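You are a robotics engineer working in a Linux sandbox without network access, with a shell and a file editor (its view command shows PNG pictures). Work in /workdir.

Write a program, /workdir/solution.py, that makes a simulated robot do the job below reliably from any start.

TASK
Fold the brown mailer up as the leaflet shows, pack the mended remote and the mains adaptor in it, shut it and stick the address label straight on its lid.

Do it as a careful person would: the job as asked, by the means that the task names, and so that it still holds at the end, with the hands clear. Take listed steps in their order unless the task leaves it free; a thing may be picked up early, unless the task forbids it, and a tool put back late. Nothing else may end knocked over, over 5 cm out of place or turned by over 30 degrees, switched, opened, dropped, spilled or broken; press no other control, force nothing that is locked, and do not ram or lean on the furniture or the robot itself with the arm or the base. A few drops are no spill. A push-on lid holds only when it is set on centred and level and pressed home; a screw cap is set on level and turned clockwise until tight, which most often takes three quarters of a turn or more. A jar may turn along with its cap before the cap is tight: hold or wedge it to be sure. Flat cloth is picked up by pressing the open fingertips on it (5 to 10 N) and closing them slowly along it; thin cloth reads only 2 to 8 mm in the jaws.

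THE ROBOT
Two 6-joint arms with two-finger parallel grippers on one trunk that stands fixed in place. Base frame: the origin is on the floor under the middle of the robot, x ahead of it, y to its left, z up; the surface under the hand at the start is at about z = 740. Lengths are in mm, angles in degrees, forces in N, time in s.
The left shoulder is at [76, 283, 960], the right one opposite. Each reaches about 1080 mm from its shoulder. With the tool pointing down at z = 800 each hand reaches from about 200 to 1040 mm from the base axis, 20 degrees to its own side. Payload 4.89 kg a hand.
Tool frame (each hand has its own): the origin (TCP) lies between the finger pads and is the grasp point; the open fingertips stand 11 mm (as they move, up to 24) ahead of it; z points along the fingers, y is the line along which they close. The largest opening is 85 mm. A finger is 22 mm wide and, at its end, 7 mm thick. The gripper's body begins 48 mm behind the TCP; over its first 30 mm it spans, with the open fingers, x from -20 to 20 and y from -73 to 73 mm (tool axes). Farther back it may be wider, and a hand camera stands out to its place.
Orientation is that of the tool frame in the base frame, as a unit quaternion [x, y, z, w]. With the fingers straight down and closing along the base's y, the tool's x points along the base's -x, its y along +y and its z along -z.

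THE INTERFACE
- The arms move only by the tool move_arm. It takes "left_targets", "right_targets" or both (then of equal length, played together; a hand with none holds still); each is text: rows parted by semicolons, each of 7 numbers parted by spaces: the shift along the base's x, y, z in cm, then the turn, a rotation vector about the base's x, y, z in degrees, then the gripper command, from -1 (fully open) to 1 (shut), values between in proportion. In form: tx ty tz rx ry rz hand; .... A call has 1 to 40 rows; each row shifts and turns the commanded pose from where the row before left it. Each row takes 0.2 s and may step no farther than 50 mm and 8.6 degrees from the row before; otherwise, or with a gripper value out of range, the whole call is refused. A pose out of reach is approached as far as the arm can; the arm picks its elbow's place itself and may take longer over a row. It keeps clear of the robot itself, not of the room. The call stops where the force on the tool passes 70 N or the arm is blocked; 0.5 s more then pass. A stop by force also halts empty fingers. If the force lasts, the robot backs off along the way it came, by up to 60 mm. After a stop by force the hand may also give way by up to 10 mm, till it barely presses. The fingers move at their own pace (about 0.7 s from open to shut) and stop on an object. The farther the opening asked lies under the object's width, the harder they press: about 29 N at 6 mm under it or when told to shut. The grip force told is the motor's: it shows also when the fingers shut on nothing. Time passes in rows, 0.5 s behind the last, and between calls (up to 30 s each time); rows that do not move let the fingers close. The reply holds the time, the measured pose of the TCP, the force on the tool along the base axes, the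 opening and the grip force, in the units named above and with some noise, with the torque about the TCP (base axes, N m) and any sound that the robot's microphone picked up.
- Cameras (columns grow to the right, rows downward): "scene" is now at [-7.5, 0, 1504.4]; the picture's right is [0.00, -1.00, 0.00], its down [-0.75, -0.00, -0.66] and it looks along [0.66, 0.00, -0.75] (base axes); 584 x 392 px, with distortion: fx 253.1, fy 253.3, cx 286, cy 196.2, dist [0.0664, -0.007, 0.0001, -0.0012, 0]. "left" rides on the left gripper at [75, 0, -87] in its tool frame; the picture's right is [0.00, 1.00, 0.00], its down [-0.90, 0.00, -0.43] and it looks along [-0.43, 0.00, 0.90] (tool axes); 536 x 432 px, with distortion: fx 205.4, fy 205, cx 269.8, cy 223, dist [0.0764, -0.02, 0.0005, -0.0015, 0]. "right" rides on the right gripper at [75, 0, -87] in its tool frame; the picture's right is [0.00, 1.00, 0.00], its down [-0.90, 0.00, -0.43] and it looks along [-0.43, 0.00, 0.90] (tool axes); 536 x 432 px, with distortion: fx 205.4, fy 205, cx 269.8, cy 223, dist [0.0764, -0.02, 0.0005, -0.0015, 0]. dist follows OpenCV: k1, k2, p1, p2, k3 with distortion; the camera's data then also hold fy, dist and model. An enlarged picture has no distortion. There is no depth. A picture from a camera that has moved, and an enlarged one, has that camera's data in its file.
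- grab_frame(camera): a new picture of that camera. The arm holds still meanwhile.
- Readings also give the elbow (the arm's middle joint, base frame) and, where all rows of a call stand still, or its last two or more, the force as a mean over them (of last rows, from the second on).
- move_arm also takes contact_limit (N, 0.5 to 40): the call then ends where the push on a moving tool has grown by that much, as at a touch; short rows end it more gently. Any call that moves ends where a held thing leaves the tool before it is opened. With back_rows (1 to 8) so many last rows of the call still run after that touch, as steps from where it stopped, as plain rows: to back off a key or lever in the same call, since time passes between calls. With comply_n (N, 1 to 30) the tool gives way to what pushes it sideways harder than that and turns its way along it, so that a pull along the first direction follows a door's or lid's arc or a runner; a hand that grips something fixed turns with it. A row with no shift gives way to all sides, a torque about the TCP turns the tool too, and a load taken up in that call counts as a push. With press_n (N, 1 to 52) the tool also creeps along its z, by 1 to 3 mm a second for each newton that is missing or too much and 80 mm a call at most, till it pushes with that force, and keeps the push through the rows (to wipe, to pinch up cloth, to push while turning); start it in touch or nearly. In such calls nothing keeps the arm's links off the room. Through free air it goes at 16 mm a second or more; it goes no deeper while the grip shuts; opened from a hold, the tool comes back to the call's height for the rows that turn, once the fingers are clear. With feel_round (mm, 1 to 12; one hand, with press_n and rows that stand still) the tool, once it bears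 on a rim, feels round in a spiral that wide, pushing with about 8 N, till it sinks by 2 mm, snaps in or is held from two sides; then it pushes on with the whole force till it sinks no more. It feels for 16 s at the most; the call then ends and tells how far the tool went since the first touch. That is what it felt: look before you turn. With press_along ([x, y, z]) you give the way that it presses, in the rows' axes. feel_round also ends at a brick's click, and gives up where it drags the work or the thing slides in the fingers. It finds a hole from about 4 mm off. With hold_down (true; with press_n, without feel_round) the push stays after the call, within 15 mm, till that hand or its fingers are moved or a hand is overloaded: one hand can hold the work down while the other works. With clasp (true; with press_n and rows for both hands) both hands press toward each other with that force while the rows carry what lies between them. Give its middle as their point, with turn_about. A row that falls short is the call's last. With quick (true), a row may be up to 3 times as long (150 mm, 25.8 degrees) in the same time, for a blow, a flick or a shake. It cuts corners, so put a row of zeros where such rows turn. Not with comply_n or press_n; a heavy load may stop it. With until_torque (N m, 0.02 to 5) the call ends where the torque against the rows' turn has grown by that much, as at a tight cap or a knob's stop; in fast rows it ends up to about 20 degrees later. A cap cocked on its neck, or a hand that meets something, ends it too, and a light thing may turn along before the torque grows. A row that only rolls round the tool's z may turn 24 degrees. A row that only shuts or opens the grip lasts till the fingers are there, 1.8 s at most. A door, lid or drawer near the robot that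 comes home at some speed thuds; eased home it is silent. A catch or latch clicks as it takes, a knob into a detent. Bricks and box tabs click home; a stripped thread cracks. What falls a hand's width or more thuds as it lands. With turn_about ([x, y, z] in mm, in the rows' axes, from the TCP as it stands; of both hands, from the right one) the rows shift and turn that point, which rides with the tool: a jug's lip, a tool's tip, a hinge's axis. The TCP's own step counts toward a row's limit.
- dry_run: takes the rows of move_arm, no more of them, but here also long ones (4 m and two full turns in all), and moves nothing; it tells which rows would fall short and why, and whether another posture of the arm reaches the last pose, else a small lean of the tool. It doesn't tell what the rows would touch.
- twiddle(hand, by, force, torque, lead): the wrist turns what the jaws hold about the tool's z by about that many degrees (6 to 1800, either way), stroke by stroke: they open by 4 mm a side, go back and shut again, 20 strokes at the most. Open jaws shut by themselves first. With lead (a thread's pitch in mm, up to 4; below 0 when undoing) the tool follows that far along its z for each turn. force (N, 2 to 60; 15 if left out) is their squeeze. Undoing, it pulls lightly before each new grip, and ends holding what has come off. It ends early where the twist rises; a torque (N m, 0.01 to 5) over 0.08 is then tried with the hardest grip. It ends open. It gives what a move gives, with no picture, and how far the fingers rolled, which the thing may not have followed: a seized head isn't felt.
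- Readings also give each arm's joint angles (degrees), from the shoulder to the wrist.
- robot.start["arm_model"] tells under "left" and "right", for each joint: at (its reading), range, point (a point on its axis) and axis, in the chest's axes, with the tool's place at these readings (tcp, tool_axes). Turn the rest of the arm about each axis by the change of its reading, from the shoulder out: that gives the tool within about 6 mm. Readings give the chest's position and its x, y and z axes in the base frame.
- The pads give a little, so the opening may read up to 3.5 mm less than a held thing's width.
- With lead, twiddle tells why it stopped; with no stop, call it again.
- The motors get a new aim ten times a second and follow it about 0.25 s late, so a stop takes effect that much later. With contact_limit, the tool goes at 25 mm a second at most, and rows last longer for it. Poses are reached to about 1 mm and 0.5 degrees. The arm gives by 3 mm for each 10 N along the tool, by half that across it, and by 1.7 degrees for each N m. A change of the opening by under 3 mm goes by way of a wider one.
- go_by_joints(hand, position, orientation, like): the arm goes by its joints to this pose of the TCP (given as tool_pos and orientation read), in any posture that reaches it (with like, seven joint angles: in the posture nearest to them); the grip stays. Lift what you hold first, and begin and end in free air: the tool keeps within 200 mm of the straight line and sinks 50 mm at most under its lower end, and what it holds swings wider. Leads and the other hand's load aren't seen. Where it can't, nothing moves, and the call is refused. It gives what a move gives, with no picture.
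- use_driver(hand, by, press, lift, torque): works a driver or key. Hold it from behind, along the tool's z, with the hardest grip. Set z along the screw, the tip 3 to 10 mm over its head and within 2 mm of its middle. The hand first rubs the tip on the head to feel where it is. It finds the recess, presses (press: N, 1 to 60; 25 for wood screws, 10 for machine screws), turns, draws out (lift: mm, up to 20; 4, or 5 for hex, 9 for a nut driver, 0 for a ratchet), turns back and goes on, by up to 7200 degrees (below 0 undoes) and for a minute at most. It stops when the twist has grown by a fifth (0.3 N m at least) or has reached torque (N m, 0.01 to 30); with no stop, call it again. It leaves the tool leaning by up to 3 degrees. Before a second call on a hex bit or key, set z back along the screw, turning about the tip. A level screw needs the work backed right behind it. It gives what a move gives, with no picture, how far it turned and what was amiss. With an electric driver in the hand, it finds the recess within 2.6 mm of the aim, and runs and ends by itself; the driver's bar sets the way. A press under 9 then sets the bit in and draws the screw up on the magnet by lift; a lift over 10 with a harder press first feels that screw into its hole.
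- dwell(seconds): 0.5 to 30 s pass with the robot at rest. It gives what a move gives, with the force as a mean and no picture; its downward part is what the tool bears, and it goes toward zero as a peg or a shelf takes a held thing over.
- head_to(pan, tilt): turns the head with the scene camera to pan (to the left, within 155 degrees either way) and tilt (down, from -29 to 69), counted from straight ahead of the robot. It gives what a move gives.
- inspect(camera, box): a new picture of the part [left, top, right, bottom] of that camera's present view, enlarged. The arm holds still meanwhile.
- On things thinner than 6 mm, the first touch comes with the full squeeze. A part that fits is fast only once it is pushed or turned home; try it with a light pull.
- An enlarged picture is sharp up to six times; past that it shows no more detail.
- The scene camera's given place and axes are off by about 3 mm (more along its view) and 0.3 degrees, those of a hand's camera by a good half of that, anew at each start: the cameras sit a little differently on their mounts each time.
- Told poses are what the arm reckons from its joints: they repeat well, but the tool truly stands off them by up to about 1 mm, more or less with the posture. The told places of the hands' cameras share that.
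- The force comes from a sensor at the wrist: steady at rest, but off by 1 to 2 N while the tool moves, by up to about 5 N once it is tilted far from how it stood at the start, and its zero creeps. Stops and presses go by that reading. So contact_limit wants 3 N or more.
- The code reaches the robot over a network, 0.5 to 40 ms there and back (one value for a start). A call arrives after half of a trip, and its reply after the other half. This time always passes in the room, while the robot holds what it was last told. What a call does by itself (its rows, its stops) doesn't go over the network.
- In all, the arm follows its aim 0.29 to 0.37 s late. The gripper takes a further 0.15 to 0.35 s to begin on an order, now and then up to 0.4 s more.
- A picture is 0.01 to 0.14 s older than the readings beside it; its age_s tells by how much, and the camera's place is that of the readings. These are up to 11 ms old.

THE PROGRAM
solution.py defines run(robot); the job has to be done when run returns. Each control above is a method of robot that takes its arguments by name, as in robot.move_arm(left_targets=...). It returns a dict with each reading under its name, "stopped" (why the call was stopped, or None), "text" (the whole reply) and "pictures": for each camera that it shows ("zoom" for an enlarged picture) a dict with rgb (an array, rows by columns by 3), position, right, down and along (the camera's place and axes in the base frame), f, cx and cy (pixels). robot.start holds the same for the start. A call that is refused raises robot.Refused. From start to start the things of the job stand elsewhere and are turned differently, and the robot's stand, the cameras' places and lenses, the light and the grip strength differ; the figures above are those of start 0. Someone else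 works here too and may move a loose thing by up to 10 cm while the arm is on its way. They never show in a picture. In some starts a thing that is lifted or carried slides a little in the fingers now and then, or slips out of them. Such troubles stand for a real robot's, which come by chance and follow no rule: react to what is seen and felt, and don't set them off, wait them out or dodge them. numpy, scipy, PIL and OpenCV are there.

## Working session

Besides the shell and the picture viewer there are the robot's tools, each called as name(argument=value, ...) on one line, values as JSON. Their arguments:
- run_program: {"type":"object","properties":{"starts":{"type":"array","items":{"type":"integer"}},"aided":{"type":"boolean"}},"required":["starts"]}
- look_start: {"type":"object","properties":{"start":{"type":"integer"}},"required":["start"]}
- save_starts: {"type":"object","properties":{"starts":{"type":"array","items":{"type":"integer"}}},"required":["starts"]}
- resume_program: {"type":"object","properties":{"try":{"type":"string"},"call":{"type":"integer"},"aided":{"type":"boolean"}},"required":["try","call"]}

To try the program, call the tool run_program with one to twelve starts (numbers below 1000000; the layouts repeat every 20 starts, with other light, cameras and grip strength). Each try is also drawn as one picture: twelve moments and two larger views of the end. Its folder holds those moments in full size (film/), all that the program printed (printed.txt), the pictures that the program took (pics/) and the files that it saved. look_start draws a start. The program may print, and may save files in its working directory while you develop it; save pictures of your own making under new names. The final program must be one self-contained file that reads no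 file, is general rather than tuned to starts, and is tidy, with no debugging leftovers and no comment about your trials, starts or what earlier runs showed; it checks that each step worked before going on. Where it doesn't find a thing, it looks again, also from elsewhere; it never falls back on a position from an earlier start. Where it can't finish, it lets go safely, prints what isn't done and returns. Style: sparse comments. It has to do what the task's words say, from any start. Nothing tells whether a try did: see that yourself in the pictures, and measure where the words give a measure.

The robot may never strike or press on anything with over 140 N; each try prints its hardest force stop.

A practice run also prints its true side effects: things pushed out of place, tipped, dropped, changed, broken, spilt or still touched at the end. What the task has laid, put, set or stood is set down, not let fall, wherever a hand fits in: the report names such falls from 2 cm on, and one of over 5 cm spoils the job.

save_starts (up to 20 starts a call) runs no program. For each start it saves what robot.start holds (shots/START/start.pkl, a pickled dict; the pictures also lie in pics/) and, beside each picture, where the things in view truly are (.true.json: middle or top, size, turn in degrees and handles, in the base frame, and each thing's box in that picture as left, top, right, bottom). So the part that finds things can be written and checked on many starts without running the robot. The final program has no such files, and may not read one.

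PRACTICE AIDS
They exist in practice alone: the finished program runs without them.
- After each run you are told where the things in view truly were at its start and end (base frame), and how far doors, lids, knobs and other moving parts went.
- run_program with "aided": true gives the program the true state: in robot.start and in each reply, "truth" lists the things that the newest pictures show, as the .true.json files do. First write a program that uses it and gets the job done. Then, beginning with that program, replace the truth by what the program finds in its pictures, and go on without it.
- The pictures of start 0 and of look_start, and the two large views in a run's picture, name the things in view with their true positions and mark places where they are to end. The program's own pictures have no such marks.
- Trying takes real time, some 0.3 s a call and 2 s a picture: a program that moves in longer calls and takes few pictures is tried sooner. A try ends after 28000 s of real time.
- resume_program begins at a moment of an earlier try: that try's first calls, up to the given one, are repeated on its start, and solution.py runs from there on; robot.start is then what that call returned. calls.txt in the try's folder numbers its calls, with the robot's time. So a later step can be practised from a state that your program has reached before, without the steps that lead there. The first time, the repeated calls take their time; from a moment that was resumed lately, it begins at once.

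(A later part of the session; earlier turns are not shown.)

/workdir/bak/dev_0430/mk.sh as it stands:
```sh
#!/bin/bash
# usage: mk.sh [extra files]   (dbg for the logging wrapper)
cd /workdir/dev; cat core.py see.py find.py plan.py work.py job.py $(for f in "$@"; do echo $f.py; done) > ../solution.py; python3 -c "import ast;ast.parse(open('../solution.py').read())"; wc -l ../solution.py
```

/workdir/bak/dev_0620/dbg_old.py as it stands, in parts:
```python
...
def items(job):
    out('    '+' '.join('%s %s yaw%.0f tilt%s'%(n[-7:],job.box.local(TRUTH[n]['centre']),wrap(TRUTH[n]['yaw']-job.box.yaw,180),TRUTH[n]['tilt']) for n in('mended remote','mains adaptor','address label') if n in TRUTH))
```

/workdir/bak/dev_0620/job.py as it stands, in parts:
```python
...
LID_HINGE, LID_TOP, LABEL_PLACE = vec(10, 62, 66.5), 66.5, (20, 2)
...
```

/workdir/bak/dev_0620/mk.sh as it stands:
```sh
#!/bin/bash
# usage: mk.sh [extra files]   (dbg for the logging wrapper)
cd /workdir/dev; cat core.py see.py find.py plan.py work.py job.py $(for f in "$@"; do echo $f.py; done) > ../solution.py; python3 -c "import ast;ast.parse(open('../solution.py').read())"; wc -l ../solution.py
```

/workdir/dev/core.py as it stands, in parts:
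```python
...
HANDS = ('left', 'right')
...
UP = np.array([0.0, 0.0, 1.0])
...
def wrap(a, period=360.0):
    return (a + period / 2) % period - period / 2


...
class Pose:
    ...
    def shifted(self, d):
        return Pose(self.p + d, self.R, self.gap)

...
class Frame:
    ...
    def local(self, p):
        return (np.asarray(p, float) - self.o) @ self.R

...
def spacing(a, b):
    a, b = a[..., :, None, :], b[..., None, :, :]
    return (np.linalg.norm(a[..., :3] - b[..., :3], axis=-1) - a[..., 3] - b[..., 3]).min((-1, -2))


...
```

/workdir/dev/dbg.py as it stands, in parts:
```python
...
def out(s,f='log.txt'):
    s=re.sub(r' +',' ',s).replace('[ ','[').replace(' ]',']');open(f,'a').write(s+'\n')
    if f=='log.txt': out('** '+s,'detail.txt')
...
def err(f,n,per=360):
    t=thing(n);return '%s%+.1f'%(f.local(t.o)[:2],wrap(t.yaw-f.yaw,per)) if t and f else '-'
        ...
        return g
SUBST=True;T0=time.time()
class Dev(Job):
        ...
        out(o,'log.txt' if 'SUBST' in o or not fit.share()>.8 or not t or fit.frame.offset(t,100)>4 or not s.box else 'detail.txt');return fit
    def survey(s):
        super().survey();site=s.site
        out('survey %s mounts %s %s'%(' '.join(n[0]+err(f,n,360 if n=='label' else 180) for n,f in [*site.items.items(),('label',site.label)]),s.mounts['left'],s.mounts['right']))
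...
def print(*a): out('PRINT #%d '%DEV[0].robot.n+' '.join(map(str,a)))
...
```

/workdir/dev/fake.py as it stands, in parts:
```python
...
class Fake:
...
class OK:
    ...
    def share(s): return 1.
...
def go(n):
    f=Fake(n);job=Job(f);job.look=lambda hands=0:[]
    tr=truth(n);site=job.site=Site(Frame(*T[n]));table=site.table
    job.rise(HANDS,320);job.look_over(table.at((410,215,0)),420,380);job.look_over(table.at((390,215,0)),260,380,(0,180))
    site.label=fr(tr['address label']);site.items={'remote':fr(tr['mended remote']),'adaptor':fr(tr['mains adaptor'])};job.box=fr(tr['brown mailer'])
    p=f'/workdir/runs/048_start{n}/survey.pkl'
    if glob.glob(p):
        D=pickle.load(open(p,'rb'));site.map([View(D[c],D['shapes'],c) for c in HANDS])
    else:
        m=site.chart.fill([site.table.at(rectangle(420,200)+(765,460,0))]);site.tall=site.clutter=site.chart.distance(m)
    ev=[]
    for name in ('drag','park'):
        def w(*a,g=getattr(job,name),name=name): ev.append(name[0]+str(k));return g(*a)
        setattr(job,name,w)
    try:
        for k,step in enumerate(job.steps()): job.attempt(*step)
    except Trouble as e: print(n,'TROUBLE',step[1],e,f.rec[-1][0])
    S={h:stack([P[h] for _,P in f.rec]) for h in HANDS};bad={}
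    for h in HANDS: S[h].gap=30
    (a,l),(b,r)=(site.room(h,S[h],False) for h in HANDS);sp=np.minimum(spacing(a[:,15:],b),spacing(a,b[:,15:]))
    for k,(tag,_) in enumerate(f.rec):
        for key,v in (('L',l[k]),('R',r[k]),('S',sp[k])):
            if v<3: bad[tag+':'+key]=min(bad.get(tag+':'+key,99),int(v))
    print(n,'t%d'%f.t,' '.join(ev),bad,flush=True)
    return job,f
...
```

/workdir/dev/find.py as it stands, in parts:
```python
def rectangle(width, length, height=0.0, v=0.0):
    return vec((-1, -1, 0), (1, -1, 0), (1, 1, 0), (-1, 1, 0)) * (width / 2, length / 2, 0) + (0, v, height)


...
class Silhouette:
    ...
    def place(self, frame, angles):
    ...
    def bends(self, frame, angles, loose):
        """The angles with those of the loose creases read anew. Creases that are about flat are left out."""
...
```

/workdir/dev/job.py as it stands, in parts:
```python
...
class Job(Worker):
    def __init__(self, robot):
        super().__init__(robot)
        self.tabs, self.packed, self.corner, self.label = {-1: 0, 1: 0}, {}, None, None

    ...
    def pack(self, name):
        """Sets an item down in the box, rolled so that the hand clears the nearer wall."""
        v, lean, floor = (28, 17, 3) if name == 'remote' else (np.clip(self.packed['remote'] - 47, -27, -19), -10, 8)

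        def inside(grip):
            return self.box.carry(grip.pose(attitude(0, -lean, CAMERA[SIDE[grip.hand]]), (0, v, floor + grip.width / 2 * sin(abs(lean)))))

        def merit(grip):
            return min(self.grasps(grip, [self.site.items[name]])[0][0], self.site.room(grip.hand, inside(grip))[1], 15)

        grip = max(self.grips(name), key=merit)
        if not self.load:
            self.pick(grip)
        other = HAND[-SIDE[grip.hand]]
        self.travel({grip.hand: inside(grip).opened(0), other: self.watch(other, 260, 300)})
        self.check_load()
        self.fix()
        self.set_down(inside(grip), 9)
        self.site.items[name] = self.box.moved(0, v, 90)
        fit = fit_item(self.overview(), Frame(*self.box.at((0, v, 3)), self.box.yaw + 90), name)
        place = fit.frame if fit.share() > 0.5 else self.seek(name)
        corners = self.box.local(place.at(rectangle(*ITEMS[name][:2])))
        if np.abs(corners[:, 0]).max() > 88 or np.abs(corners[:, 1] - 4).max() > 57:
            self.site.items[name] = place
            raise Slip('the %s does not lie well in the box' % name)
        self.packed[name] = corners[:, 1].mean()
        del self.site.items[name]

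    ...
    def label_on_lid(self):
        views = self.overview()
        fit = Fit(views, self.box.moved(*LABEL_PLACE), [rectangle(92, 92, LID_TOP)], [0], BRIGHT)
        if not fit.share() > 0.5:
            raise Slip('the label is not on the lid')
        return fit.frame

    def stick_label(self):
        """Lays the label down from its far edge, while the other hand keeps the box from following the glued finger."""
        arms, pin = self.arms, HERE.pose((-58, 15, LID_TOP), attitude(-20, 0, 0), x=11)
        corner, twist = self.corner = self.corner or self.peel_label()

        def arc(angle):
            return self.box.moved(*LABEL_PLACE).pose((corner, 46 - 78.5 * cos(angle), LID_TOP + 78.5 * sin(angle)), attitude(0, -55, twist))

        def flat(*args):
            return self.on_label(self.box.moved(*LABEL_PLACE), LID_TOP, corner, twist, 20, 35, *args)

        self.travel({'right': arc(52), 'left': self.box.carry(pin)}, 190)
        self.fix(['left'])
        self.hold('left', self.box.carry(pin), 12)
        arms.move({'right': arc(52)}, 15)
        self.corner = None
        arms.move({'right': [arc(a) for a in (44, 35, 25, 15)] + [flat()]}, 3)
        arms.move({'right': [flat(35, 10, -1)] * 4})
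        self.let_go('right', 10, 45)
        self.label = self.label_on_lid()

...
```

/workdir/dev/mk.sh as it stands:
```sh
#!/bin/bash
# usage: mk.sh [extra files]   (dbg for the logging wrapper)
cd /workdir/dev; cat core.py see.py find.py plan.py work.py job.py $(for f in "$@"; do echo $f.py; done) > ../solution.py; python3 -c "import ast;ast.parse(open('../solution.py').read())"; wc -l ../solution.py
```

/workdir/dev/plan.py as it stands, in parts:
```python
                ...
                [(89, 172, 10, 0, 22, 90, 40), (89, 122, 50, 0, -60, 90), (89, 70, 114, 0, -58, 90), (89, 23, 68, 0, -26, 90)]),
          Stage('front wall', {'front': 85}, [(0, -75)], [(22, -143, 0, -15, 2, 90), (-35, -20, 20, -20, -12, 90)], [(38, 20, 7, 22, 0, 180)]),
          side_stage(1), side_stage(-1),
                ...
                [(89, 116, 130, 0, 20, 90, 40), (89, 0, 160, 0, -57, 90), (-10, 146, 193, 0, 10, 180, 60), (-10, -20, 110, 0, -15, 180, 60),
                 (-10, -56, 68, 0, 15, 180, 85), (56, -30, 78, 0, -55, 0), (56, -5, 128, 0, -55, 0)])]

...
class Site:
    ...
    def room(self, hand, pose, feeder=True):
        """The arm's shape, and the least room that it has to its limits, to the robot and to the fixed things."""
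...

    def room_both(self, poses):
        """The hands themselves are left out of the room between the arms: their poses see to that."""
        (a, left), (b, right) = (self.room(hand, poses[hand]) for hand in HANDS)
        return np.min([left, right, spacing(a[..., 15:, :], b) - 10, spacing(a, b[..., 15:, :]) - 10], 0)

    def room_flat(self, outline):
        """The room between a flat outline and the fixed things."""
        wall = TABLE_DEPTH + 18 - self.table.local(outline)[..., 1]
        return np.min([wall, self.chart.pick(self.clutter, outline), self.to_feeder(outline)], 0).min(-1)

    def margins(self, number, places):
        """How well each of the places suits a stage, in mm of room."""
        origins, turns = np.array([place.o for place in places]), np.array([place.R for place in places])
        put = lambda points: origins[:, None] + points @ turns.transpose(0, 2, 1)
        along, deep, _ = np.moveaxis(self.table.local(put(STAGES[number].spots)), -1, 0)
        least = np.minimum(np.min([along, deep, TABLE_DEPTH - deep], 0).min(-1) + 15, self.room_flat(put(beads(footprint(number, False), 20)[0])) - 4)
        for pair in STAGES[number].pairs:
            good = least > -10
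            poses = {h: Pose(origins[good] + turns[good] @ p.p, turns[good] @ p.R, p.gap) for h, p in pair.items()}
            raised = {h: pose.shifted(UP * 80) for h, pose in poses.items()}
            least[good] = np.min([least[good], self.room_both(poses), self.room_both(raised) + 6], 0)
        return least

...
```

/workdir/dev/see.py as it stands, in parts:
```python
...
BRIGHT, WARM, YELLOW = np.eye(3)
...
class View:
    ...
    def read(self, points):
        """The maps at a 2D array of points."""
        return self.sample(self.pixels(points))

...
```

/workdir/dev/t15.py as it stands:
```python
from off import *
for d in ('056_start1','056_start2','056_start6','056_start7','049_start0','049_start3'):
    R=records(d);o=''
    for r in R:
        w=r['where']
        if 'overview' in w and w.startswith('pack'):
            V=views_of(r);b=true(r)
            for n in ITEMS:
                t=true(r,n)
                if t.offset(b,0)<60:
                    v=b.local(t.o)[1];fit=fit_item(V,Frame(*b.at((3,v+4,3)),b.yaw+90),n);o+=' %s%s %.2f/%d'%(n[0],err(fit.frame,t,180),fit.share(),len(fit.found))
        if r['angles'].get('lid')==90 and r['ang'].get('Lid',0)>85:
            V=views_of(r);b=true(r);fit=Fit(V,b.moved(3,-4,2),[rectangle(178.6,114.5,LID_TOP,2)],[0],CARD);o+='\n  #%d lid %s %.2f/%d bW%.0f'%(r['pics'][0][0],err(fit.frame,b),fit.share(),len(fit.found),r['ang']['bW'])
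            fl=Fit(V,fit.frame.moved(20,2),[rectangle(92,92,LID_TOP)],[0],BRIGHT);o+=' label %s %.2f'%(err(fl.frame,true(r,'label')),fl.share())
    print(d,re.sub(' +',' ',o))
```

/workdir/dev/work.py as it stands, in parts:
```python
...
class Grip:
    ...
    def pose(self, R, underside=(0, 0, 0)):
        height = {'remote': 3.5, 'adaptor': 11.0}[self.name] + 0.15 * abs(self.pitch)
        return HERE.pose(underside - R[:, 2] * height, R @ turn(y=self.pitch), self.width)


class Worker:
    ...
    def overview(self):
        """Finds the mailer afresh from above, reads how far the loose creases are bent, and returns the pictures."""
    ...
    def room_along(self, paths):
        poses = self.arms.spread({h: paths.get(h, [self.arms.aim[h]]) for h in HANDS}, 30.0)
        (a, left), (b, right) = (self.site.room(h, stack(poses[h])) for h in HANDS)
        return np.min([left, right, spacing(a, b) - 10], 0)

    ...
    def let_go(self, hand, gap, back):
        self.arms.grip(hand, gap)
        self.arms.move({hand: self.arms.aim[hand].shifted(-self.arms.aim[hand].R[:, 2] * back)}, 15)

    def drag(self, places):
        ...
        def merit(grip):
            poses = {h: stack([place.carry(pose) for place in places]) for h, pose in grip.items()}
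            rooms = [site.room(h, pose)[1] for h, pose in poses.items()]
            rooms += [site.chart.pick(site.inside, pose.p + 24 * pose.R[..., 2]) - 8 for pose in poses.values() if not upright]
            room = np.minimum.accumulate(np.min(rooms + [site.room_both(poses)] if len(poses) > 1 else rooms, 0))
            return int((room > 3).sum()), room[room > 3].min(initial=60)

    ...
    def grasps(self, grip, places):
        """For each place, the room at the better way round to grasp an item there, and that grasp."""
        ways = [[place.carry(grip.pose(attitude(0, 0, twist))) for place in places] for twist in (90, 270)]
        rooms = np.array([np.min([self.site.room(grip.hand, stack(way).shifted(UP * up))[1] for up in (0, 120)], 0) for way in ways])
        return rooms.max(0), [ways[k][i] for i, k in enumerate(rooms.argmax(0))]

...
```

View /workdir/pics/m.jpg

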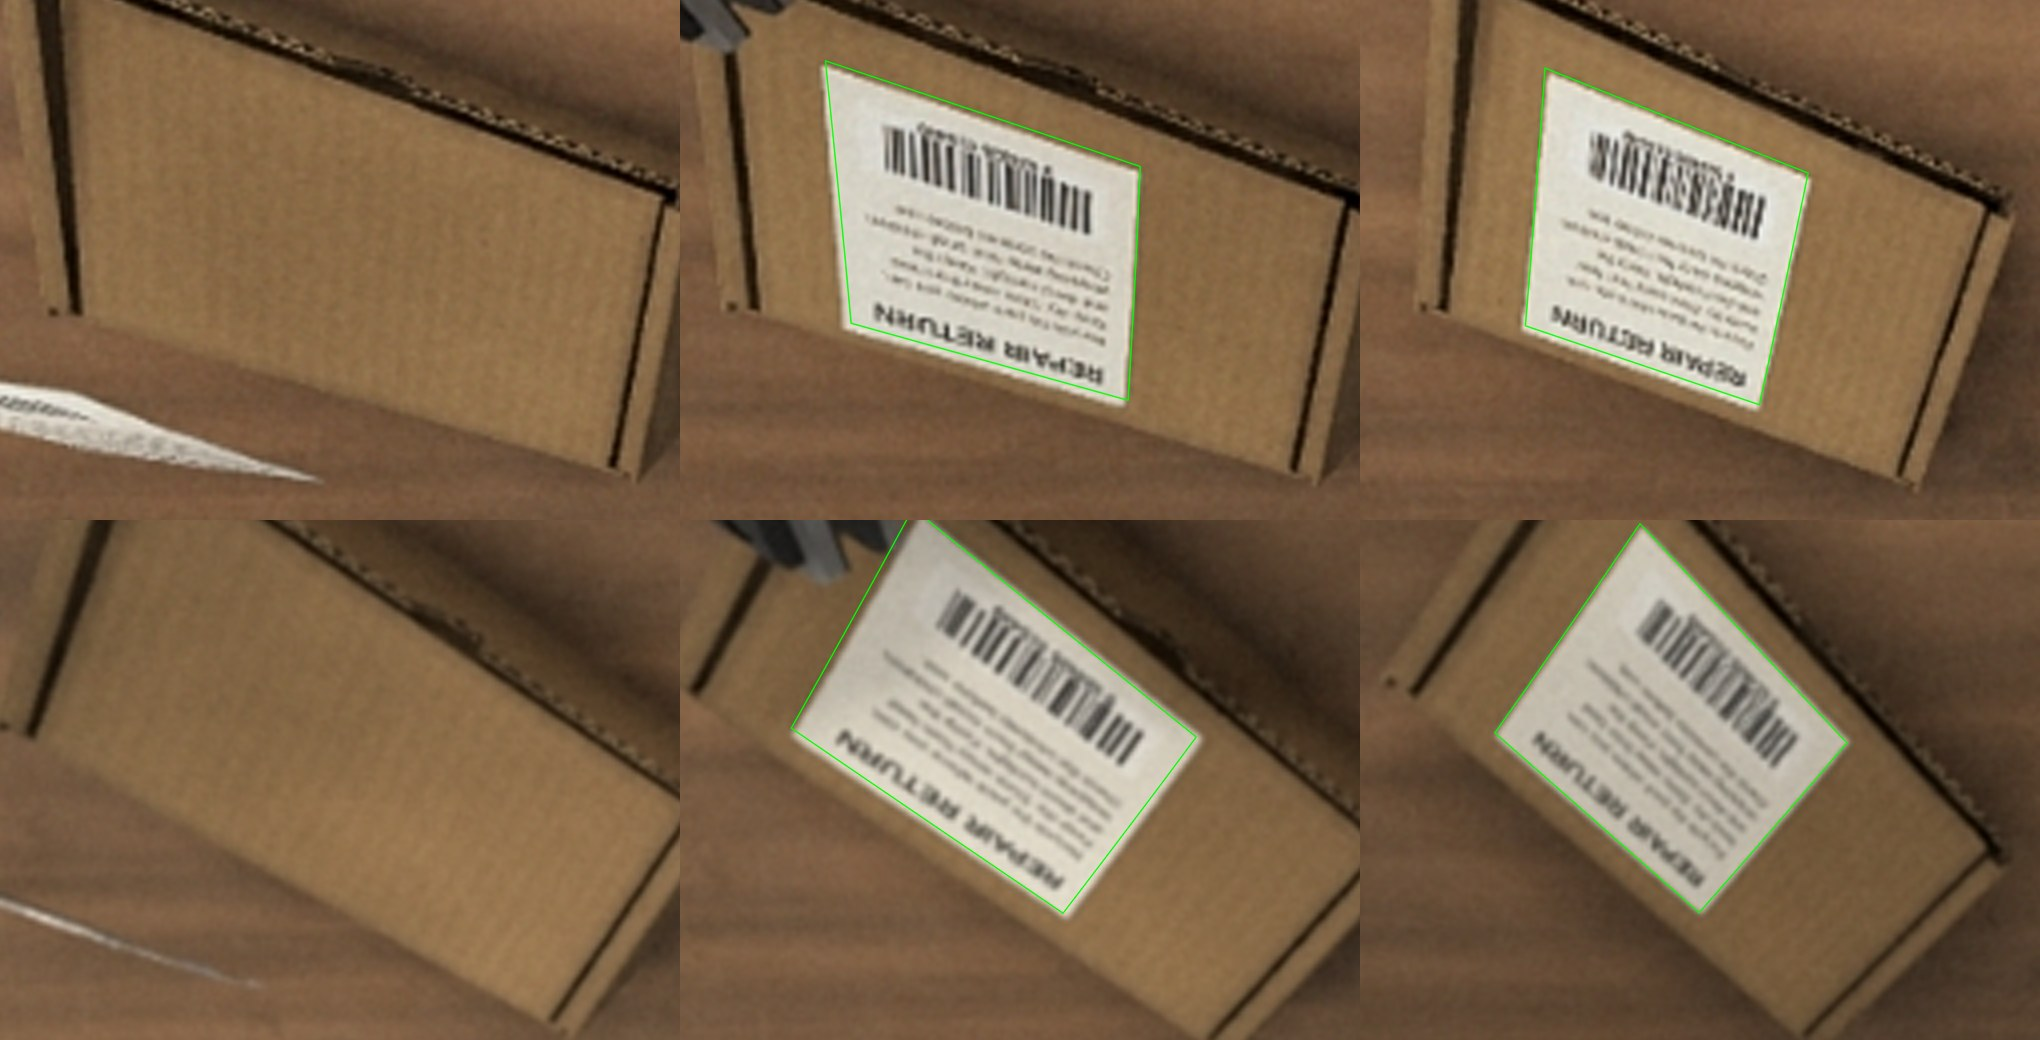

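```bash
cd /workdir/dev; cat > ed.py <<'E'
def sub(f,*pairs):
    s=open(f).read()
    for a,b in zip(pairs[::2],pairs[1::2]):
        assert s.count(a)==1,(f,a,s.count(a));s=s.replace(a,b)
    open(f,'w').write(s)
def cut(f,a,b,new):
    s=open(f).read();i=s.index(a);j=s.index(b,i) if b else len(s);open(f,'w').write(s[:i]+new+s[j:])
E
sed -i 's/\[0\],BRIGHT)/[0],-WARM)/' t15.py; python3 t15.py | grep -E "#(562|595|511|544|481|536)"; python3 - <<'E'
from ed import *
sub('job.py',"[rectangle(92, 92, LID_TOP)], [0], BRIGHT)","[rectangle(92, 92, LID_TOP)], [0], -WARM)","fit.frame if fit.share() > 0.5 else self.seek","fit.frame if fit.share() > 0.35 else self.seek")
sub('fake.py',"Fit=OK","Fit=OK;OK.found=np.ones(3)\nclass Silhouette:\n    def __init__(s,*a): pass\n    def place(s,f,a): return f\n    def bends(s,f,a,l): return a",
 "sp=np.minimum(spacing(a[:,15:],b),spacing(a,b[:,15:]))","sp=np.minimum(spacing(a[:,15:],b),spacing(a,b[:,15:]))-10;hh=spacing(a[:,:15],b[:,:15])+10","('S',sp[k]))","('S',sp[k]),('H',hh[k]))")
E
(python3 fake.py 0 1 2 3 4 5 6 7 8 9 > /tmp/f1 2>&1 & python3 fake.py 10 11 12 13 14 15 16 17 18 19 > /tmp/f2 2>&1; wait); cat /tmp/f1 /tmp/f2 | cut -c1-420
```

```text
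 #536 lid [0.2 1. ]-0.8 0.97/196 bW87 label [220.9 336.4]+22.1 0.24
 #562 lid [1.8 3.2]-0.5 1.00/81 bW91 label [1.7 0. ]-0.1 1.00
 #595 lid [0.5 1.3]-0.7 0.96/196 bW91 label [ 0.7 -0.5]-0.5 1.00
 #481 lid [-0.1 0.3]+0.1 0.96/196 bW85 label [300.1 275.7]+14.9 0.25
 #511 lid [-0.4 -0. ]-0.0 0.88/90 bW91 label [-1.3 -2.5]+0.5 1.00
 #544 lid [0.3 0.4]-0.1 0.97/196 bW91 label [ 0.1 -1.2]+0.5 1.00
0 t829 p0 p0 d0 {}
1 t946 p0 p0 d0 d0 d0 d5 d7 {}
2 t896 p0 p0 d0 d0 d6 {}
3 t1011 p0 p0 d0 d0 d3 d3 d3 d5 d7 {}
4 t839 p0 p0 d0 {}
5 t867 p0 p0 d0 d0 {'raise_front/fold_over:L': 1, 'stick_label/let_go:R': 1, 'travel/rise/let_up:R': 1, 'overview/travel/rise:R': 1}
6 t864 p0 p0 d0 d0 {'rise:L': -16, 'pack/pick/travel:L': -2, 'pack/pick/settle:L': -2, 'pack/travel/rise:L': -2}
7 t836 p0 p0 d1 {}
8 t897 p0 p0 d0 d0 d0 {}
9 t995 p0 p0 d0 d3 d3 d3 d5 d7 {}
10 t841 p0 p0 d0 {}
11 t905 p0 p0 d0 d0 d0 d6 {}
12 t1035 p0 p0 d0 d3 d3 d3 d3 d3 d5 d7 {'w/drag/travel:S': -26, 'w/drag/settle:S': -25}
13 t920 p0 p0 d0 d0 d0 d5 {'raise_front/fold_over:L': -10, 'shut_lid/raise_lid:R': 2, 'stick_label/let_go:R': -19, 'travel/rise/let_up:R': -19, 'overview/travel/rise:R': -19, 'label_on_lid/overview/travel:R': -7}
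14 t860 p0 p0 d0 d0 {'raise_front/fold_over:L': 0, 'stick_label/let_go:R': -2, 'travel/rise/let_up:R': -2, 'overview/travel/rise:R': -2}
15 t876 p0 p0 d0 d0 d6 {}
16 t896 p0 p0 d0 d0 d7 {}
17 t971 p0 p0 d0 d0 d0 p1 d5 d7 {'pack/pick/travel:L': -10, 'pack/travel/rise:L': -10}
18 t943 p0 p0 d0 d0 d0 d0 d7 {'raise_front/fold_over:L': 0, 'pack/pick/travel:L': -4, 'pack/pick/settle:L': -4, 'pack/travel/rise:L': -4}
19 t889 p0 p0 d0 d0 d6 {'stick_label/let_go:R': 2, 'travel/rise/let_up:R': 2, 'overview/travel/rise:R': 2}
```

```bash
cd /workdir/dev; python3 - <<'E'
from ed import *
cut('plan.py','    def room_both(','    def room_flat','''    def room_both(self, poses, lifts=(0,)):
        """The least room with either hand lifted by any of the lifts. That between the hands themselves is left to their poses."""
        lefts, rights = ([self.room(hand, poses[hand].shifted(UP * up)) for up in lifts] for hand in HANDS)
        gaps = [spacing(a[..., i:, :], b[..., j:, :]) - 8 for (a, _), (b, _) in itertools.product(lefts, rights) for i, j in ((15, 0), (0, 15))]
        return np.min(gaps + [room for _, room in lefts + rights], 0)

''')
sub('plan.py',"""            raised = {h: pose.shifted(UP * 80) for h, pose in poses.items()}
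            least[good] = np.min([least[good], self.room_both(poses), self.room_both(raised) + 6], 0)""","""            least[good] = np.minimum(least[good], self.room_both(poses, (0, 70)))""",
"(-35, -20, 20, -20, -12, 90)]","(-35, -20, 20, -20, -12, 90), (-35, -135, 7, -20, -12, 90)]","(56, -30, 78, 0, -55, 0), (56, -5, 128, 0, -55, 0)","(56, -58, 98, 0, -55, 0), (56, -5, 128, 0, -55, 0)")
sub('work.py',"rooms + [site.room_both(poses)] if","rooms + [site.room_both(poses, (0, 80)) + 4] if","for up in (0, 120)]","for up in (0, 150)]","spacing(a, b) - 10]","spacing(a, b) - 8]")
sub('job.py',"self.let_go('right', 10, 45)","self.let_go('right', 10, 35)")
sub('fake.py',"    print(n,'t%d'%f.t,","    print(n,'t%d cpu%d'%(f.t,time.time()-t0),","    f=Fake(n);job","    t0=time.time();f=Fake(n);job")
E
(python3 fake.py 0 1 2 3 4 5 6 7 8 9 > /tmp/f1 2>&1 & python3 fake.py 10 11 12 13 14 15 16 17 18 19 > /tmp/f2 2>&1; wait); cat /tmp/f1 /tmp/f2 | cut -c1-420
```

```text
0 t851 cpu43 p0 p0 d0 d7 {}
1 t944 cpu46 p0 p0 d0 d0 d0 d5 d7 {}
2 t915 cpu58 p0 p0 d0 d0 d0 d6 {}
3 t1013 cpu62 p0 p0 d0 d0 d3 d3 d3 d5 d7 {}
4 t839 cpu37 p0 p0 d0 {}
5 t914 cpu53 p0 p0 d0 d0 d5 d7 {}
6 t864 cpu55 p0 p0 d0 d0 {'rise:L': -16, 'pack/pick/travel:L': -2, 'pack/pick/settle:L': -2, 'pack/travel/rise:L': -2}
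7 t892 cpu64 p0 p0 d0 d5 d7 {}
8 t896 cpu48 p0 p0 d0 d0 d0 {}
9 t994 cpu72 p0 p0 d0 d3 d3 d3 d5 d7 {}
10 t841 cpu42 p0 p0 d0 {}
11 t907 cpu42 p0 p0 d0 d0 d0 d6 {'pack/pick/travel:L': -2, 'pack/pick/settle:L': -2, 'pack/travel/rise:L': -2}
12 t1030 cpu66 p0 p0 d0 d3 d3 d3 d3 d3 d5 d7 {}
13 t991 cpu59 p0 p0 d0 d0 d0 d4 d4 d7 {}
14 t865 cpu47 p0 d0 d0 d5 {}
15 t897 cpu49 p0 p0 d0 d0 d0 d6 {}
16 t921 cpu67 p0 p0 d0 d0 d5 d7 {}
17 t969 cpu47 p0 p0 d0 d0 d0 p1 d5 d7 {'pack/pick/travel:L': -10, 'pack/travel/rise:L': -10}
18 t958 cpu71 p0 p0 d0 d0 d0 p1 d5 d7 {}
19 t919 cpu62 p0 p0 d0 d0 d5 d7 {}
```

```bash
cd /workdir/dev; python3 - <<'E'
from ed import *
sub('dbg.py',"    def survey(s):","""    def overview(s):
        views=super().overview()
        if s.loose: out('  read #%d '%s.robot.n+' '.join('%s %d/%d'%(KEYS[n],s.angles.get(n,0),ANG.get(KEYS[n],0)) for n in s.loose))
        return views
    def label_on_lid(s):
        f=super().label_on_lid();out('  label seen %s%+.1f err %s'%(s.box.local(f.o)[:2],wrap(f.yaw-s.box.yaw),err(f,'label')));return f
    def survey(s):""","SUBST=True;","""KEYS={'front':'fW','back':'bW','lid':'Lid','flap':'T'}
for s_,n_ in((-1,'L'),(1,'R')): KEYS.update({('wing',s_):n_+'Lidw',('wall',s_):n_+'oW',('inner',s_):n_+'iW'})
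SUBST=True;""")
E
./mk.sh dbg
```

```text
1655 ../solution.py
```

run_program(starts=[0,4,5,8,9,10,11,13,14,16,17,19], aided=true)

```text
start 0: the program ran to its end; ended at 1051 s after 522 calls; force stops 0; side effects: none; picture: runs/062_start0/film.png
truly, at the start (base frame, mm): brown mailer middle [606.0, 53.0, 741.0], turned -104.0 degrees; mended remote middle [622.0, 327.0, 748.0], turned -84.0 degrees; brown mailer inside top [610.0, 52.0, 743.0], turned -104.0 degrees; mains adaptor middle [760.0, 282.0, 751.0], turned -24.0 degrees; address label middle [665.0, -315.0, 815.0], turned -101.0 degrees; brown mailer right inner wall middle [556.0, -146.0, 741.0], turned to 0.0 degrees (shut 90.0, open 0.0); brown mailer right wall top middle [565.0, -111.0, 741.0], turned to 0.0 degrees (shut 90.0, open 0.0); brown mailer right outer wall middle [573.0, -77.0, 741.0], turned to -0.0 degrees (shut 90.0, open 0.0); brown mailer right back ear middle [663.0, -89.0, 741.0], turned to 0.0 degrees (shut 90.0, open 0.0); label feeder middle [701.0, -322.0, 777.0], turned -101.0 degrees; brown mailer right front ear middle [488.0, -45.0, 741.0], turned to -0.0 degrees (shut 90.0, open 0.0); brown mailer right lid wing middle [755.0, -101.0, 741.0], turned to 0.0 degrees (shut 90.0, open 0.0); brown mailer left front ear middle [548.0, 195.0, 741.0], turned to -0.0 degrees (shut 90.0, open 0.0); brown mailer left inner wall middle [655.0, 252.0, 741.0], turned to 0.0 degrees (shut 90.0, open 0.0); brown mailer back wall middle [695.0, 31.0, 741.0], turned to -0.0 degrees (shut 90.0, open 0.0); brown mailer left wall top middle [647.0, 217.0, 741.0], turned to 0.0 degrees (shut 90.0, open 0.0)
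truly, at the end (base frame, mm): brown mailer middle [584.0, 41.0, 741.0], turned -95.0 degrees; address label middle [582.0, 22.0, 806.0], turned -95.0 degrees; brown mailer left wall top middle [593.0, 138.0, 807.0], turned to 84.0 degrees (shut 90.0, open 0.0); brown mailer right wall top middle [575.0, -57.0, 807.0], turned to 82.2 degrees (shut 90.0, open 0.0); brown mailer left lid wing middle [593.0, 128.0, 780.0], turned to 94.0 degrees (shut 90.0, open 0.0); brown mailer right lid wing middle [576.0, -49.0, 780.0], turned to 89.5 degrees (shut 90.0, open 0.0); brown mailer lid middle [584.0, 41.0, 804.0], turned to 91.1 degrees (shut 90.0, open 0.0); brown mailer left inner wall middle [593.0, 134.0, 775.0], turned to 95.3 degrees (shut 90.0, open 0.0); brown mailer left outer wall middle [593.0, 141.0, 774.0], turned to 89.6 degrees (shut 90.0, open 0.0); brown mailer right inner wall middle [575.0, -53.0, 775.0], turned to 97.1 degrees (shut 90.0, open 0.0); brown mailer right outer wall middle [574.0, -60.0, 774.0], turned to 89.6 degrees (shut 90.0, open 0.0); brown mailer left front ear middle [557.0, 141.0, 775.0], turned to 89.5 degrees (shut 90.0, open 0.0); brown mailer right front ear middle [539.0, -53.0, 775.0], turned to 89.5 degrees (shut 90.0, open 0.0); brown mailer back wall middle [642.0, 35.0, 774.0], turned to 91.1 degrees (shut 90.0, open 0.0); brown mailer tuck flap middle [528.0, 46.0, 773.0], turned to 88.4 degrees (shut 90.0, open 0.0); brown mailer front wall middle [522.0, 46.0, 774.0], turned to 84.3 degrees (shut 90.0, open 0.0)
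truly, parts that move: brown mailer right inner wall turns from 90 (shut) to 0 (open) degrees: 0 at the start, 0 to 109.8 on the way, 97.1 at the end; brown mailer right wall top turns from 90 (shut) to 0 (open) degrees: 0 at the start, 0 to 93.3 on the way, 82.2 at the end; brown mailer right outer wall turns from 90 (shut) to 0 (open) degrees: -0 at the start, -0 to 90.4 on the way, 89.6 at the end; brown mailer right back ear turns from 90 (shut) to 0 (open) degrees: 0 at the start, -61.7 to 150.1 on the way, 89.5 at the end; brown mailer right front ear turns from 90 (shut) to 0 (open) degrees: -0 at the start, -23.2 to 150.9 on the way, 89.5 at the end; brown mailer right lid wing turns from 90 (shut) to 0 (open) degrees: 0 at the start, 0 to 160.8 on the way, 89.5 at the end; brown mailer left front ear turns from 90 (shut) to 0 (open) degrees: -0 at the start, -23.2 to 150 on the way, 89.5 at the end; brown mailer left inner wall turns from 90 (shut) to 0 (open) degrees: 0 at the start, -0.1 to 108.7 on the way, 95.3 at the end

start 4: the program ran to its end; ended at 1167 s after 604 calls; force stops 1, the hardest at 70 N; side effects: none; picture: runs/062_start4/film.png
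truly, at the start (base frame, mm): brown mailer middle [611.0, 32.0, 741.0], turned -108.0 degrees; mended remote middle [547.0, 298.0, 748.0], turned -6.0 degrees; brown mailer inside top [615.0, 30.0, 743.0], turned -108.0 degrees; mains adaptor middle [792.0, 224.0, 751.0], turned -134.0 degrees; address label middle [761.0, -295.0, 815.0], turned -88.0 degrees; label feeder middle [798.0, -294.0, 777.0], turned -88.0 degrees; brown mailer left inner wall middle [674.0, 226.0, 741.0], turned to 0.0 degrees (shut 90.0, open 0.0); brown mailer left wall top middle [663.0, 193.0, 741.0], turned to 0.0 degrees (shut 90.0, open 0.0); brown mailer left front ear middle [563.0, 177.0, 741.0], turned to -0.0 degrees (shut 90.0, open 0.0); brown mailer right back ear middle [659.0, -114.0, 741.0], turned to 0.0 degrees (shut 90.0, open 0.0); brown mailer left outer wall middle [652.0, 159.0, 741.0], turned to -0.0 degrees (shut 90.0, open 0.0); brown mailer right lid wing middle [750.0, -132.0, 741.0], turned to 0.0 degrees (shut 90.0, open 0.0); brown mailer right inner wall middle [549.0, -163.0, 741.0], turned to 0.0 degrees (shut 90.0, open 0.0); brown mailer right wall top middle [559.0, -130.0, 741.0], turned to 0.0 degrees (shut 90.0, open 0.0); brown mailer right outer wall middle [570.0, -95.0, 741.0], turned to -0.0 degrees (shut 90.0, open 0.0); brown mailer left back ear middle [735.0, 122.0, 741.0], turned to 0.0 degrees (shut 90.0, open 0.0)
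truly, at the end (base frame, mm): brown mailer middle [575.0, 27.0, 741.0], turned -90.0 degrees; address label middle [579.0, 7.0, 806.0], turned -90.0 degrees; brown mailer right wall top middle [576.0, -71.0, 807.0], turned to 79.4 degrees (shut 90.0, open 0.0); brown mailer left wall top middle [575.0, 124.0, 807.0], turned to 85.9 degrees (shut 90.0, open 0.0); brown mailer right lid wing middle [577.0, -63.0, 780.0], turned to 89.5 degrees (shut 90.0, open 0.0); brown mailer left lid wing middle [576.0, 114.0, 780.0], turned to 94.2 degrees (shut 90.0, open 0.0); brown mailer lid middle [576.0, 27.0, 804.0], turned to 91.5 degrees (shut 90.0, open 0.0); brown mailer right inner wall middle [576.0, -67.0, 776.0], turned to 99.9 degrees (shut 90.0, open 0.0); brown mailer right outer wall middle [576.0, -74.0, 774.0], turned to 89.7 degrees (shut 90.0, open 0.0); brown mailer left outer wall middle [575.0, 128.0, 774.0], turned to 89.6 degrees (shut 90.0, open 0.0); brown mailer left inner wall middle [575.0, 121.0, 775.0], turned to 93.4 degrees (shut 90.0, open 0.0); brown mailer left front ear middle [539.0, 124.0, 775.0], turned to 89.5 degrees (shut 90.0, open 0.0); brown mailer right front ear middle [540.0, -71.0, 775.0], turned to 89.5 degrees (shut 90.0, open 0.0); brown mailer back wall middle [634.0, 27.0, 774.0], turned to 90.8 degrees (shut 90.0, open 0.0); brown mailer tuck flap middle [519.0, 27.0, 773.0], turned to 87.9 degrees (shut 90.0, open 0.0); brown mailer front wall middle [513.0, 27.0, 774.0], turned to 84.8 degrees (shut 90.0, open 0.0)
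truly, parts that move: brown mailer left inner wall turns from 90 (shut) to 0 (open) degrees: 0 at the start, -0.1 to 110.2 on the way, 93.4 at the end; brown mailer left wall top turns from 90 (shut) to 0 (open) degrees: 0 at the start, 0 to 93.2 on the way, 85.9 at the end; brown mailer left front ear turns from 90 (shut) to 0 (open) degrees: -0 at the start, -21.8 to 150 on the way, 89.5 at the end; brown mailer right back ear turns from 90 (shut) to 0 (open) degrees: 0 at the start, -59.5 to 150.4 on the way, 89.5 at the end; brown mailer left outer wall turns from 90 (shut) to 0 (open) degrees: -0 at the start, -0 to 90.6 on the way, 89.6 at the end; brown mailer right lid wing turns from 90 (shut) to 0 (open) degrees: 0 at the start, 0 to 159.7 on the way, 89.5 at the end; brown mailer right inner wall turns from 90 (shut) to 0 (open) degrees: 0 at the start, 0 to 110.4 on the way, 99.9 at the end; brown mailer right wall top turns from 90 (shut) to 0 (open) degrees: 0 at the start, 0 to 90.5 on the way, 79.4 at the end

start 5: the program ran to its end; ended at 1175 s after 598 calls; force stops 0; side effects: none; picture: runs/062_start5/film.png
truly, at the start (base frame, mm): brown mailer middle [558.0, 63.0, 741.0], turned -50.0 degrees; mended remote middle [373.0, 256.0, 748.0], turned -43.0 degrees; brown mailer inside top [561.0, 66.0, 743.0], turned -50.0 degrees; mains adaptor middle [519.0, 354.0, 751.0], turned -106.0 degrees; address label middle [874.0, -186.0, 815.0], turned -24.0 degrees; brown mailer right front ear middle [568.0, -90.0, 741.0], turned to -0.0 degrees (shut 90.0, open 0.0); brown mailer left lid wing middle [625.0, 267.0, 741.0], turned to 0.0 degrees (shut 90.0, open 0.0); brown mailer left back ear middle [548.0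, 216.0, 741.0], turned to 0.0 degrees (shut 90.0, open 0.0); brown mailer right outer wall middle [644.0, -39.0, 741.0], turned to -0.0 degrees (shut 90.0, open 0.0); brown mailer right wall top middle [667.0, -67.0, 741.0], turned to 0.0 degrees (shut 90.0, open 0.0); brown mailer front wall middle [488.0, 4.0, 741.0], turned to 0.0 degrees (shut 90.0, open 0.0); brown mailer right inner wall middle [689.0, -94.0, 741.0], turned to 0.0 degrees (shut 90.0, open 0.0); brown mailer left inner wall middle [427.0, 220.0, 741.0], turned to 0.0 degrees (shut 90.0, open 0.0); brown mailer left wall top middle [449.0, 193.0, 741.0], turned to 0.0 degrees (shut 90.0, open 0.0); brown mailer left outer wall middle [472.0, 165.0, 741.0], turned to -0.0 degrees (shut 90.0, open 0.0); brown mailer right back ear middle [707.0, 26.0, 741.0], turned to 0.0 degrees (shut 90.0, open 0.0)
truly, at the end (base frame, mm): address label middle [579.0, 22.0, 806.0], turned -109.0 degrees; brown mailer left wall top middle [611.0, 133.0, 807.0], turned to 85.1 degrees (shut 90.0, open 0.0); brown mailer lid middle [582.0, 40.0, 804.0], turned to 91.3 degrees (shut 90.0, open 0.0); brown mailer left front ear middle [578.0, 143.0, 775.0], turned to 89.5 degrees (shut 90.0, open 0.0); brown mailer front wall middle [523.0, 58.0, 774.0], turned to 85.8 degrees (shut 90.0, open 0.0); brown mailer tuck flap middle [528.0, 57.0, 773.0], turned to 88.2 degrees (shut 90.0, open 0.0); brown mailer right wall top middle [552.0, -53.0, 807.0], turned to 80.9 degrees (shut 90.0, open 0.0); brown mailer left inner wall middle [610.0, 129.0, 775.0], turned to 94.2 degrees (shut 90.0, open 0.0); brown mailer left outer wall middle [612.0, 136.0, 774.0], turned to 89.6 degrees (shut 90.0, open 0.0); brown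 mailer back wall middle [637.0, 22.0, 774.0], turned to 91.0 degrees (shut 90.0, open 0.0); brown mailer right lid wing middle [555.0, -46.0, 780.0], turned to 89.8 degrees (shut 90.0, open 0.0); brown mailer right inner wall middle [553.0, -50.0, 776.0], turned to 98.3 degrees (shut 90.0, open 0.0); brown mailer right outer wall middle [551.0, -56.0, 774.0], turned to 89.6 degrees (shut 90.0, open 0.0); brown mailer right front ear middle [519.0, -43.0, 775.0], turned to 89.5 degrees (shut 90.0, open 0.0); label feeder middle [889.0, -152.0, 777.0], turned -24.0 degrees; leaflet middle [1068.0, -14.0, 882.0], turned -50.0 degrees
truly, parts that move: brown mailer right front ear turns from 90 (shut) to 0 (open) degrees: -0 at the start, -19.7 to 150.3 on the way, 89.5 at the end; brown mailer left lid wing turns from 90 (shut) to 0 (open) degrees: 0 at the start, 0 to 158.2 on the way, 92.7 at the end; brown mailer left back ear turns from 90 (shut) to 0 (open) degrees: 0 at the start, -61.1 to 149.8 on the way, 89.5 at the end; brown mailer right outer wall turns from 90 (shut) to 0 (open) degrees: -0 at the start, -0 to 90.5 on the way, 89.6 at the end; brown mailer right wall top turns from 90 (shut) to 0 (open) degrees: 0 at the start, 0 to 87.9 on the way, 80.9 at the end; brown mailer front wall turns from 90 (shut) to 0 (open) degrees: 0 at the start, 0 to 143.6 on the way, 85.8 at the end; brown mailer right inner wall turns from 90 (shut) to 0 (open) degrees: 0 at the start, -0.1 to 109.7 on the way, 98.3 at the end; brown mailer left inner wall turns from 90 (shut) to 0 (open) degrees: 0 at the start, -0.1 to 109.9 on the way, 94.2 at the end

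start 8: the program ran to its end; ended at 1147 s after 569 calls; force stops 0; side effects: none; picture: runs/062_start8/film.png
truly, at the start (base frame, mm): brown mailer middle [694.0, -54.0, 741.0], turned -23.0 degrees; mended remote middle [385.0, 111.0, 748.0], turned 142.0 degrees; brown mailer inside top [696.0, -50.0, 743.0], turned -23.0 degrees; mains adaptor middle [551.0, 254.0, 751.0], turned -39.0 degrees; address label middle [863.0, -321.0, 815.0], turned -38.0 degrees; brown mailer left lid wing middle [662.0, 158.0, 741.0], turned to 0.0 degrees (shut 90.0, open 0.0); brown mailer tuck flap middle [800.0, 192.0, 741.0], turned to -0.0 degrees (shut 90.0, open 0.0); brown mailer lid middle [766.0, 113.0, 741.0], turned to -0.0 degrees (shut 90.0, open 0.0); brown mailer left back ear middle [616.0, 78.0, 741.0], turned to 0.0 degrees (shut 90.0, open 0.0); brown mailer back wall middle [730.0, 30.0, 741.0], turned to -0.0 degrees (shut 90.0, open 0.0); brown mailer front wall middle [658.0, -138.0, 741.0], turned to 0.0 degrees (shut 90.0, open 0.0); brown mailer right front ear middle [772.0, -186.0, 741.0], turned to -0.0 degrees (shut 90.0, open 0.0); brown mailer left outer wall middle [571.0, -1.0, 741.0], turned to -0.0 degrees (shut 90.0, open 0.0); brown mailer left wall top middle [538.0, 13.0, 741.0], turned to 0.0 degrees (shut 90.0, open 0.0); brown mailer left front ear middle [545.0, -88.0, 741.0], turned to -0.0 degrees (shut 90.0, open 0.0); brown mailer left inner wall middle [506.0, 27.0, 741.0], turned to 0.0 degrees (shut 90.0, open 0.0)
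truly, at the end (base frame, mm): brown mailer middle [516.0, -4.0, 741.0], turned -67.0 degrees; address label middle [527.0, -19.0, 806.0], turned -68.0 degrees; brown mailer left wall top middle [478.0, 86.0, 807.0], turned to 80.2 degrees (shut 90.0, open 0.0); brown mailer right wall top middle [554.0, -94.0, 807.0], turned to 88.5 degrees (shut 90.0, open 0.0); brown mailer left lid wing middle [487.0, 79.0, 780.0], turned to 93.5 degrees (shut 90.0, open 0.0); brown mailer lid middle [520.0, -2.0, 804.0], turned to 95.2 degrees (shut 90.0, open 0.0); brown mailer left inner wall middle [480.0, 83.0, 776.0], turned to 99.0 degrees (shut 90.0, open 0.0); brown mailer left outer wall middle [477.0, 89.0, 774.0], turned to 89.6 degrees (shut 90.0, open 0.0); brown mailer left front ear middle [445.0, 72.0, 775.0], turned to 89.5 degrees (shut 90.0, open 0.0); brown mailer right lid wing middle [556.0, -85.0, 780.0], turned to 89.2 degrees (shut 90.0, open 0.0); brown mailer right outer wall middle [555.0, -97.0, 774.0], turned to 89.5 degrees (shut 90.0, open 0.0); brown mailer right inner wall middle [552.0, -91.0, 775.0], turned to 90.9 degrees (shut 90.0, open 0.0); brown mailer back wall middle [572.0, 20.0, 774.0], turned to 87.0 degrees (shut 90.0, open 0.0); brown mailer right front ear middle [521.0, -108.0, 775.0], turned to 89.5 degrees (shut 90.0, open 0.0); brown mailer tuck flap middle [466.0, -25.0, 773.0], turned to 83.8 degrees (shut 90.0, open 0.0); brown mailer front wall middle [459.0, -28.0, 774.0], turned to 84.7 degrees (shut 90.0, open 0.0)
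truly, parts that move: brown mailer left lid wing turns from 90 (shut) to 0 (open) degrees: 0 at the start, 0 to 159.7 on the way, 93.5 at the end; brown mailer tuck flap turns from 90 (shut) to 0 (open) degrees: -0 at the start, -0 to 100.8 on the way, 83.8 at the end; brown mailer lid turns from 90 (shut) to 0 (open) degrees: -0 at the start, -111.4 to 95.3 on the way, 95.2 at the end; brown mailer left back ear turns from 90 (shut) to 0 (open) degrees: 0 at the start, -62.6 to 149.8 on the way, 89.5 at the end; brown mailer back wall turns from 90 (shut) to 0 (open) degrees: -0 at the start, -0.1 to 156.3 on the way, 87 at the end; brown mailer front wall turns from 90 (shut) to 0 (open) degrees: 0 at the start, 0 to 143.4 on the way, 84.7 at the end; brown mailer right front ear turns from 90 (shut) to 0 (open) degrees: -0 at the start, -19.3 to 150 on the way, 89.5 at the end; brown mailer left outer wall turns from 90 (shut) to 0 (open) degrees: -0 at the start, -0 to 90.4 on the way, 89.6 at the end

start 9: the program ran to its end; ended at 1438 s after 736 calls; force stops 0; side effects: none; picture: runs/062_start9/film.png
truly, at the start (base frame, mm): brown mailer middle [434.0, -466.0, 741.0], turned -73.0 degrees; mended remote middle [278.0, -122.0, 748.0], turned 44.0 degrees; brown mailer inside top [438.0, -465.0, 743.0], turned -73.0 degrees; mains adaptor middle [435.0, -133.0, 751.0], turned 104.0 degrees; address label middle [450.0, -798.0, 815.0], turned -75.0 degrees; label feeder middle [486.0, -788.0, 777.0], turned -75.0 degrees; brown mailer right wall top middle [485.0, -628.0, 741.0], turned to 0.0 degrees (shut 90.0, open 0.0); brown mailer right inner wall middle [496.0, -661.0, 741.0], turned to 0.0 degrees (shut 90.0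, open 0.0); brown mailer right outer wall middle [474.0, -593.0, 741.0], turned to -0.0 degrees (shut 90.0, open 0.0); brown mailer right front ear middle [385.0, -611.0, 741.0], turned to -0.0 degrees (shut 90.0, open 0.0); brown mailer right back ear middle [557.0, -557.0, 741.0], turned to 0.0 degrees (shut 90.0, open 0.0); leaflet middle [659.0, -850.0, 882.0], turned -90.0 degrees; brown mailer left lid wing middle [574.0, -303.0, 741.0], turned to 0.0 degrees (shut 90.0, open 0.0); brown mailer front wall middle [347.0, -493.0, 741.0], turned to 0.0 degrees (shut 90.0, open 0.0); brown mailer back wall middle [522.0, -439.0, 741.0], turned to -0.0 degrees (shut 90.0, open 0.0); brown mailer right lid wing middle [642.0, -520.0, 741.0], turned to 0.0 degrees (shut 90.0, open 0.0)
truly, at the end (base frame, mm): address label middle [408.0, -250.0, 806.0], turned -149.0 degrees; brown mailer left wall top middle [509.0, -186.0, 807.0], turned to 89.5 degrees (shut 90.0, open 0.0); brown mailer lid middle [426.0, -237.0, 804.0], turned to 91.2 degrees (shut 90.0, open 0.0); brown mailer left front ear middle [491.0, -156.0, 774.0], turned to 89.5 degrees (shut 90.0, open 0.0); brown mailer front wall middle [394.0, -184.0, 774.0], turned to 85.9 degrees (shut 90.0, open 0.0); brown mailer tuck flap middle [396.0, -188.0, 773.0], turned to 88.4 degrees (shut 90.0, open 0.0); brown mailer left inner wall middle [506.0, -188.0, 775.0], turned to 89.9 degrees (shut 90.0, open 0.0); brown mailer right wall top middle [342.0, -287.0, 806.0], turned to 92.1 degrees (shut 90.0, open 0.0); brown mailer left outer wall middle [512.0, -185.0, 774.0], turned to 89.6 degrees (shut 90.0, open 0.0); brown mailer back wall middle [456.0, -287.0, 774.0], turned to 91.2 degrees (shut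 90.0, open 0.0); brown mailer right lid wing middle [349.0, -284.0, 780.0], turned to 89.8 degrees (shut 90.0, open 0.0); brown mailer right inner wall middle [345.0, -285.0, 774.0], turned to 87.3 degrees (shut 90.0, open 0.0); brown mailer right outer wall middle [339.0, -289.0, 774.0], turned to 89.6 degrees (shut 90.0, open 0.0); brown mailer right front ear middle [324.0, -257.0, 774.0], turned to 89.5 degrees (shut 90.0, open 0.0)
truly, parts that move: brown mailer right wall top turns from 90 (shut) to 0 (open) degrees: 0 at the start, 0 to 94.7 on the way, 92.1 at the end; brown mailer right inner wall turns from 90 (shut) to 0 (open) degrees: 0 at the start, 0 to 109.8 on the way, 87.3 at the end; brown mailer right outer wall turns from 90 (shut) to 0 (open) degrees: -0 at the start, -0 to 90.4 on the way, 89.6 at the end; brown mailer right front ear turns from 90 (shut) to 0 (open) degrees: -0 at the start, -22.5 to 151.2 on the way, 89.5 at the end; brown mailer right back ear turns from 90 (shut) to 0 (open) degrees: 0 at the start, -62 to 149.9 on the way, 89.5 at the end; brown mailer left lid wing turns from 90 (shut) to 0 (open) degrees: 0 at the start, 0 to 160.5 on the way, 94 at the end; brown mailer front wall turns from 90 (shut) to 0 (open) degrees: 0 at the start, 0 to 144.6 on the way, 85.9 at the end; brown mailer back wall turns from 90 (shut) to 0 (open) degrees: -0 at the start, -0.1 to 156.1 on the way, 91.2 at the end

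start 10: the program ran to its end; ended at 942 s after 477 calls; force stops 0; side effects: none; picture: runs/062_start10/film.png
truly, at the start (base frame, mm): brown mailer middle [554.0, 16.0, 741.0], turned -70.0 degrees; mended remote middle [372.0, 117.0, 748.0], turned 158.0 degrees; brown mailer inside top [558.0, 18.0, 743.0], turned -70.0 degrees; mains adaptor middle [628.0, 246.0, 751.0], turned 155.0 degrees; address label middle [910.0, -223.0, 815.0], turned -34.0 degrees; brown mailer right front ear middle [512.0, -131.0, 741.0], turned to -0.0 degrees (shut 90.0, open 0.0); brown mailer right wall top middle [612.0, -143.0, 741.0], turned to 0.0 degrees (shut 90.0, open 0.0); brown mailer right inner wall middle [624.0, -176.0, 741.0], turned to 0.0 degrees (shut 90.0, open 0.0); brown mailer right outer wall middle [600.0, -109.0, 741.0], turned to -0.0 degrees (shut 90.0, open 0.0); brown mailer front wall middle [468.0, -15.0, 741.0], turned to 0.0 degrees (shut 90.0, open 0.0); brown mailer right back ear middle [681.0, -69.0, 741.0], turned to 0.0 degrees (shut 90.0, open 0.0); brown mailer left inner wall middle [483.0, 208.0, 741.0], turned to 0.0 degrees (shut 90.0, open 0.0); brown mailer left wall top middle [495.0, 175.0, 741.0], turned to 0.0 degrees (shut 90.0, open 0.0); brown mailer left outer wall middle [508.0, 142.0, 741.0], turned to -0.0 degrees (shut 90.0, open 0.0); brown mailer left back ear middle [596.0, 164.0, 741.0], turned to 0.0 degrees (shut 90.0, open 0.0); brown mailer back wall middle [640.0, 48.0, 741.0], turned to -0.0 degrees (shut 90.0, open 0.0)
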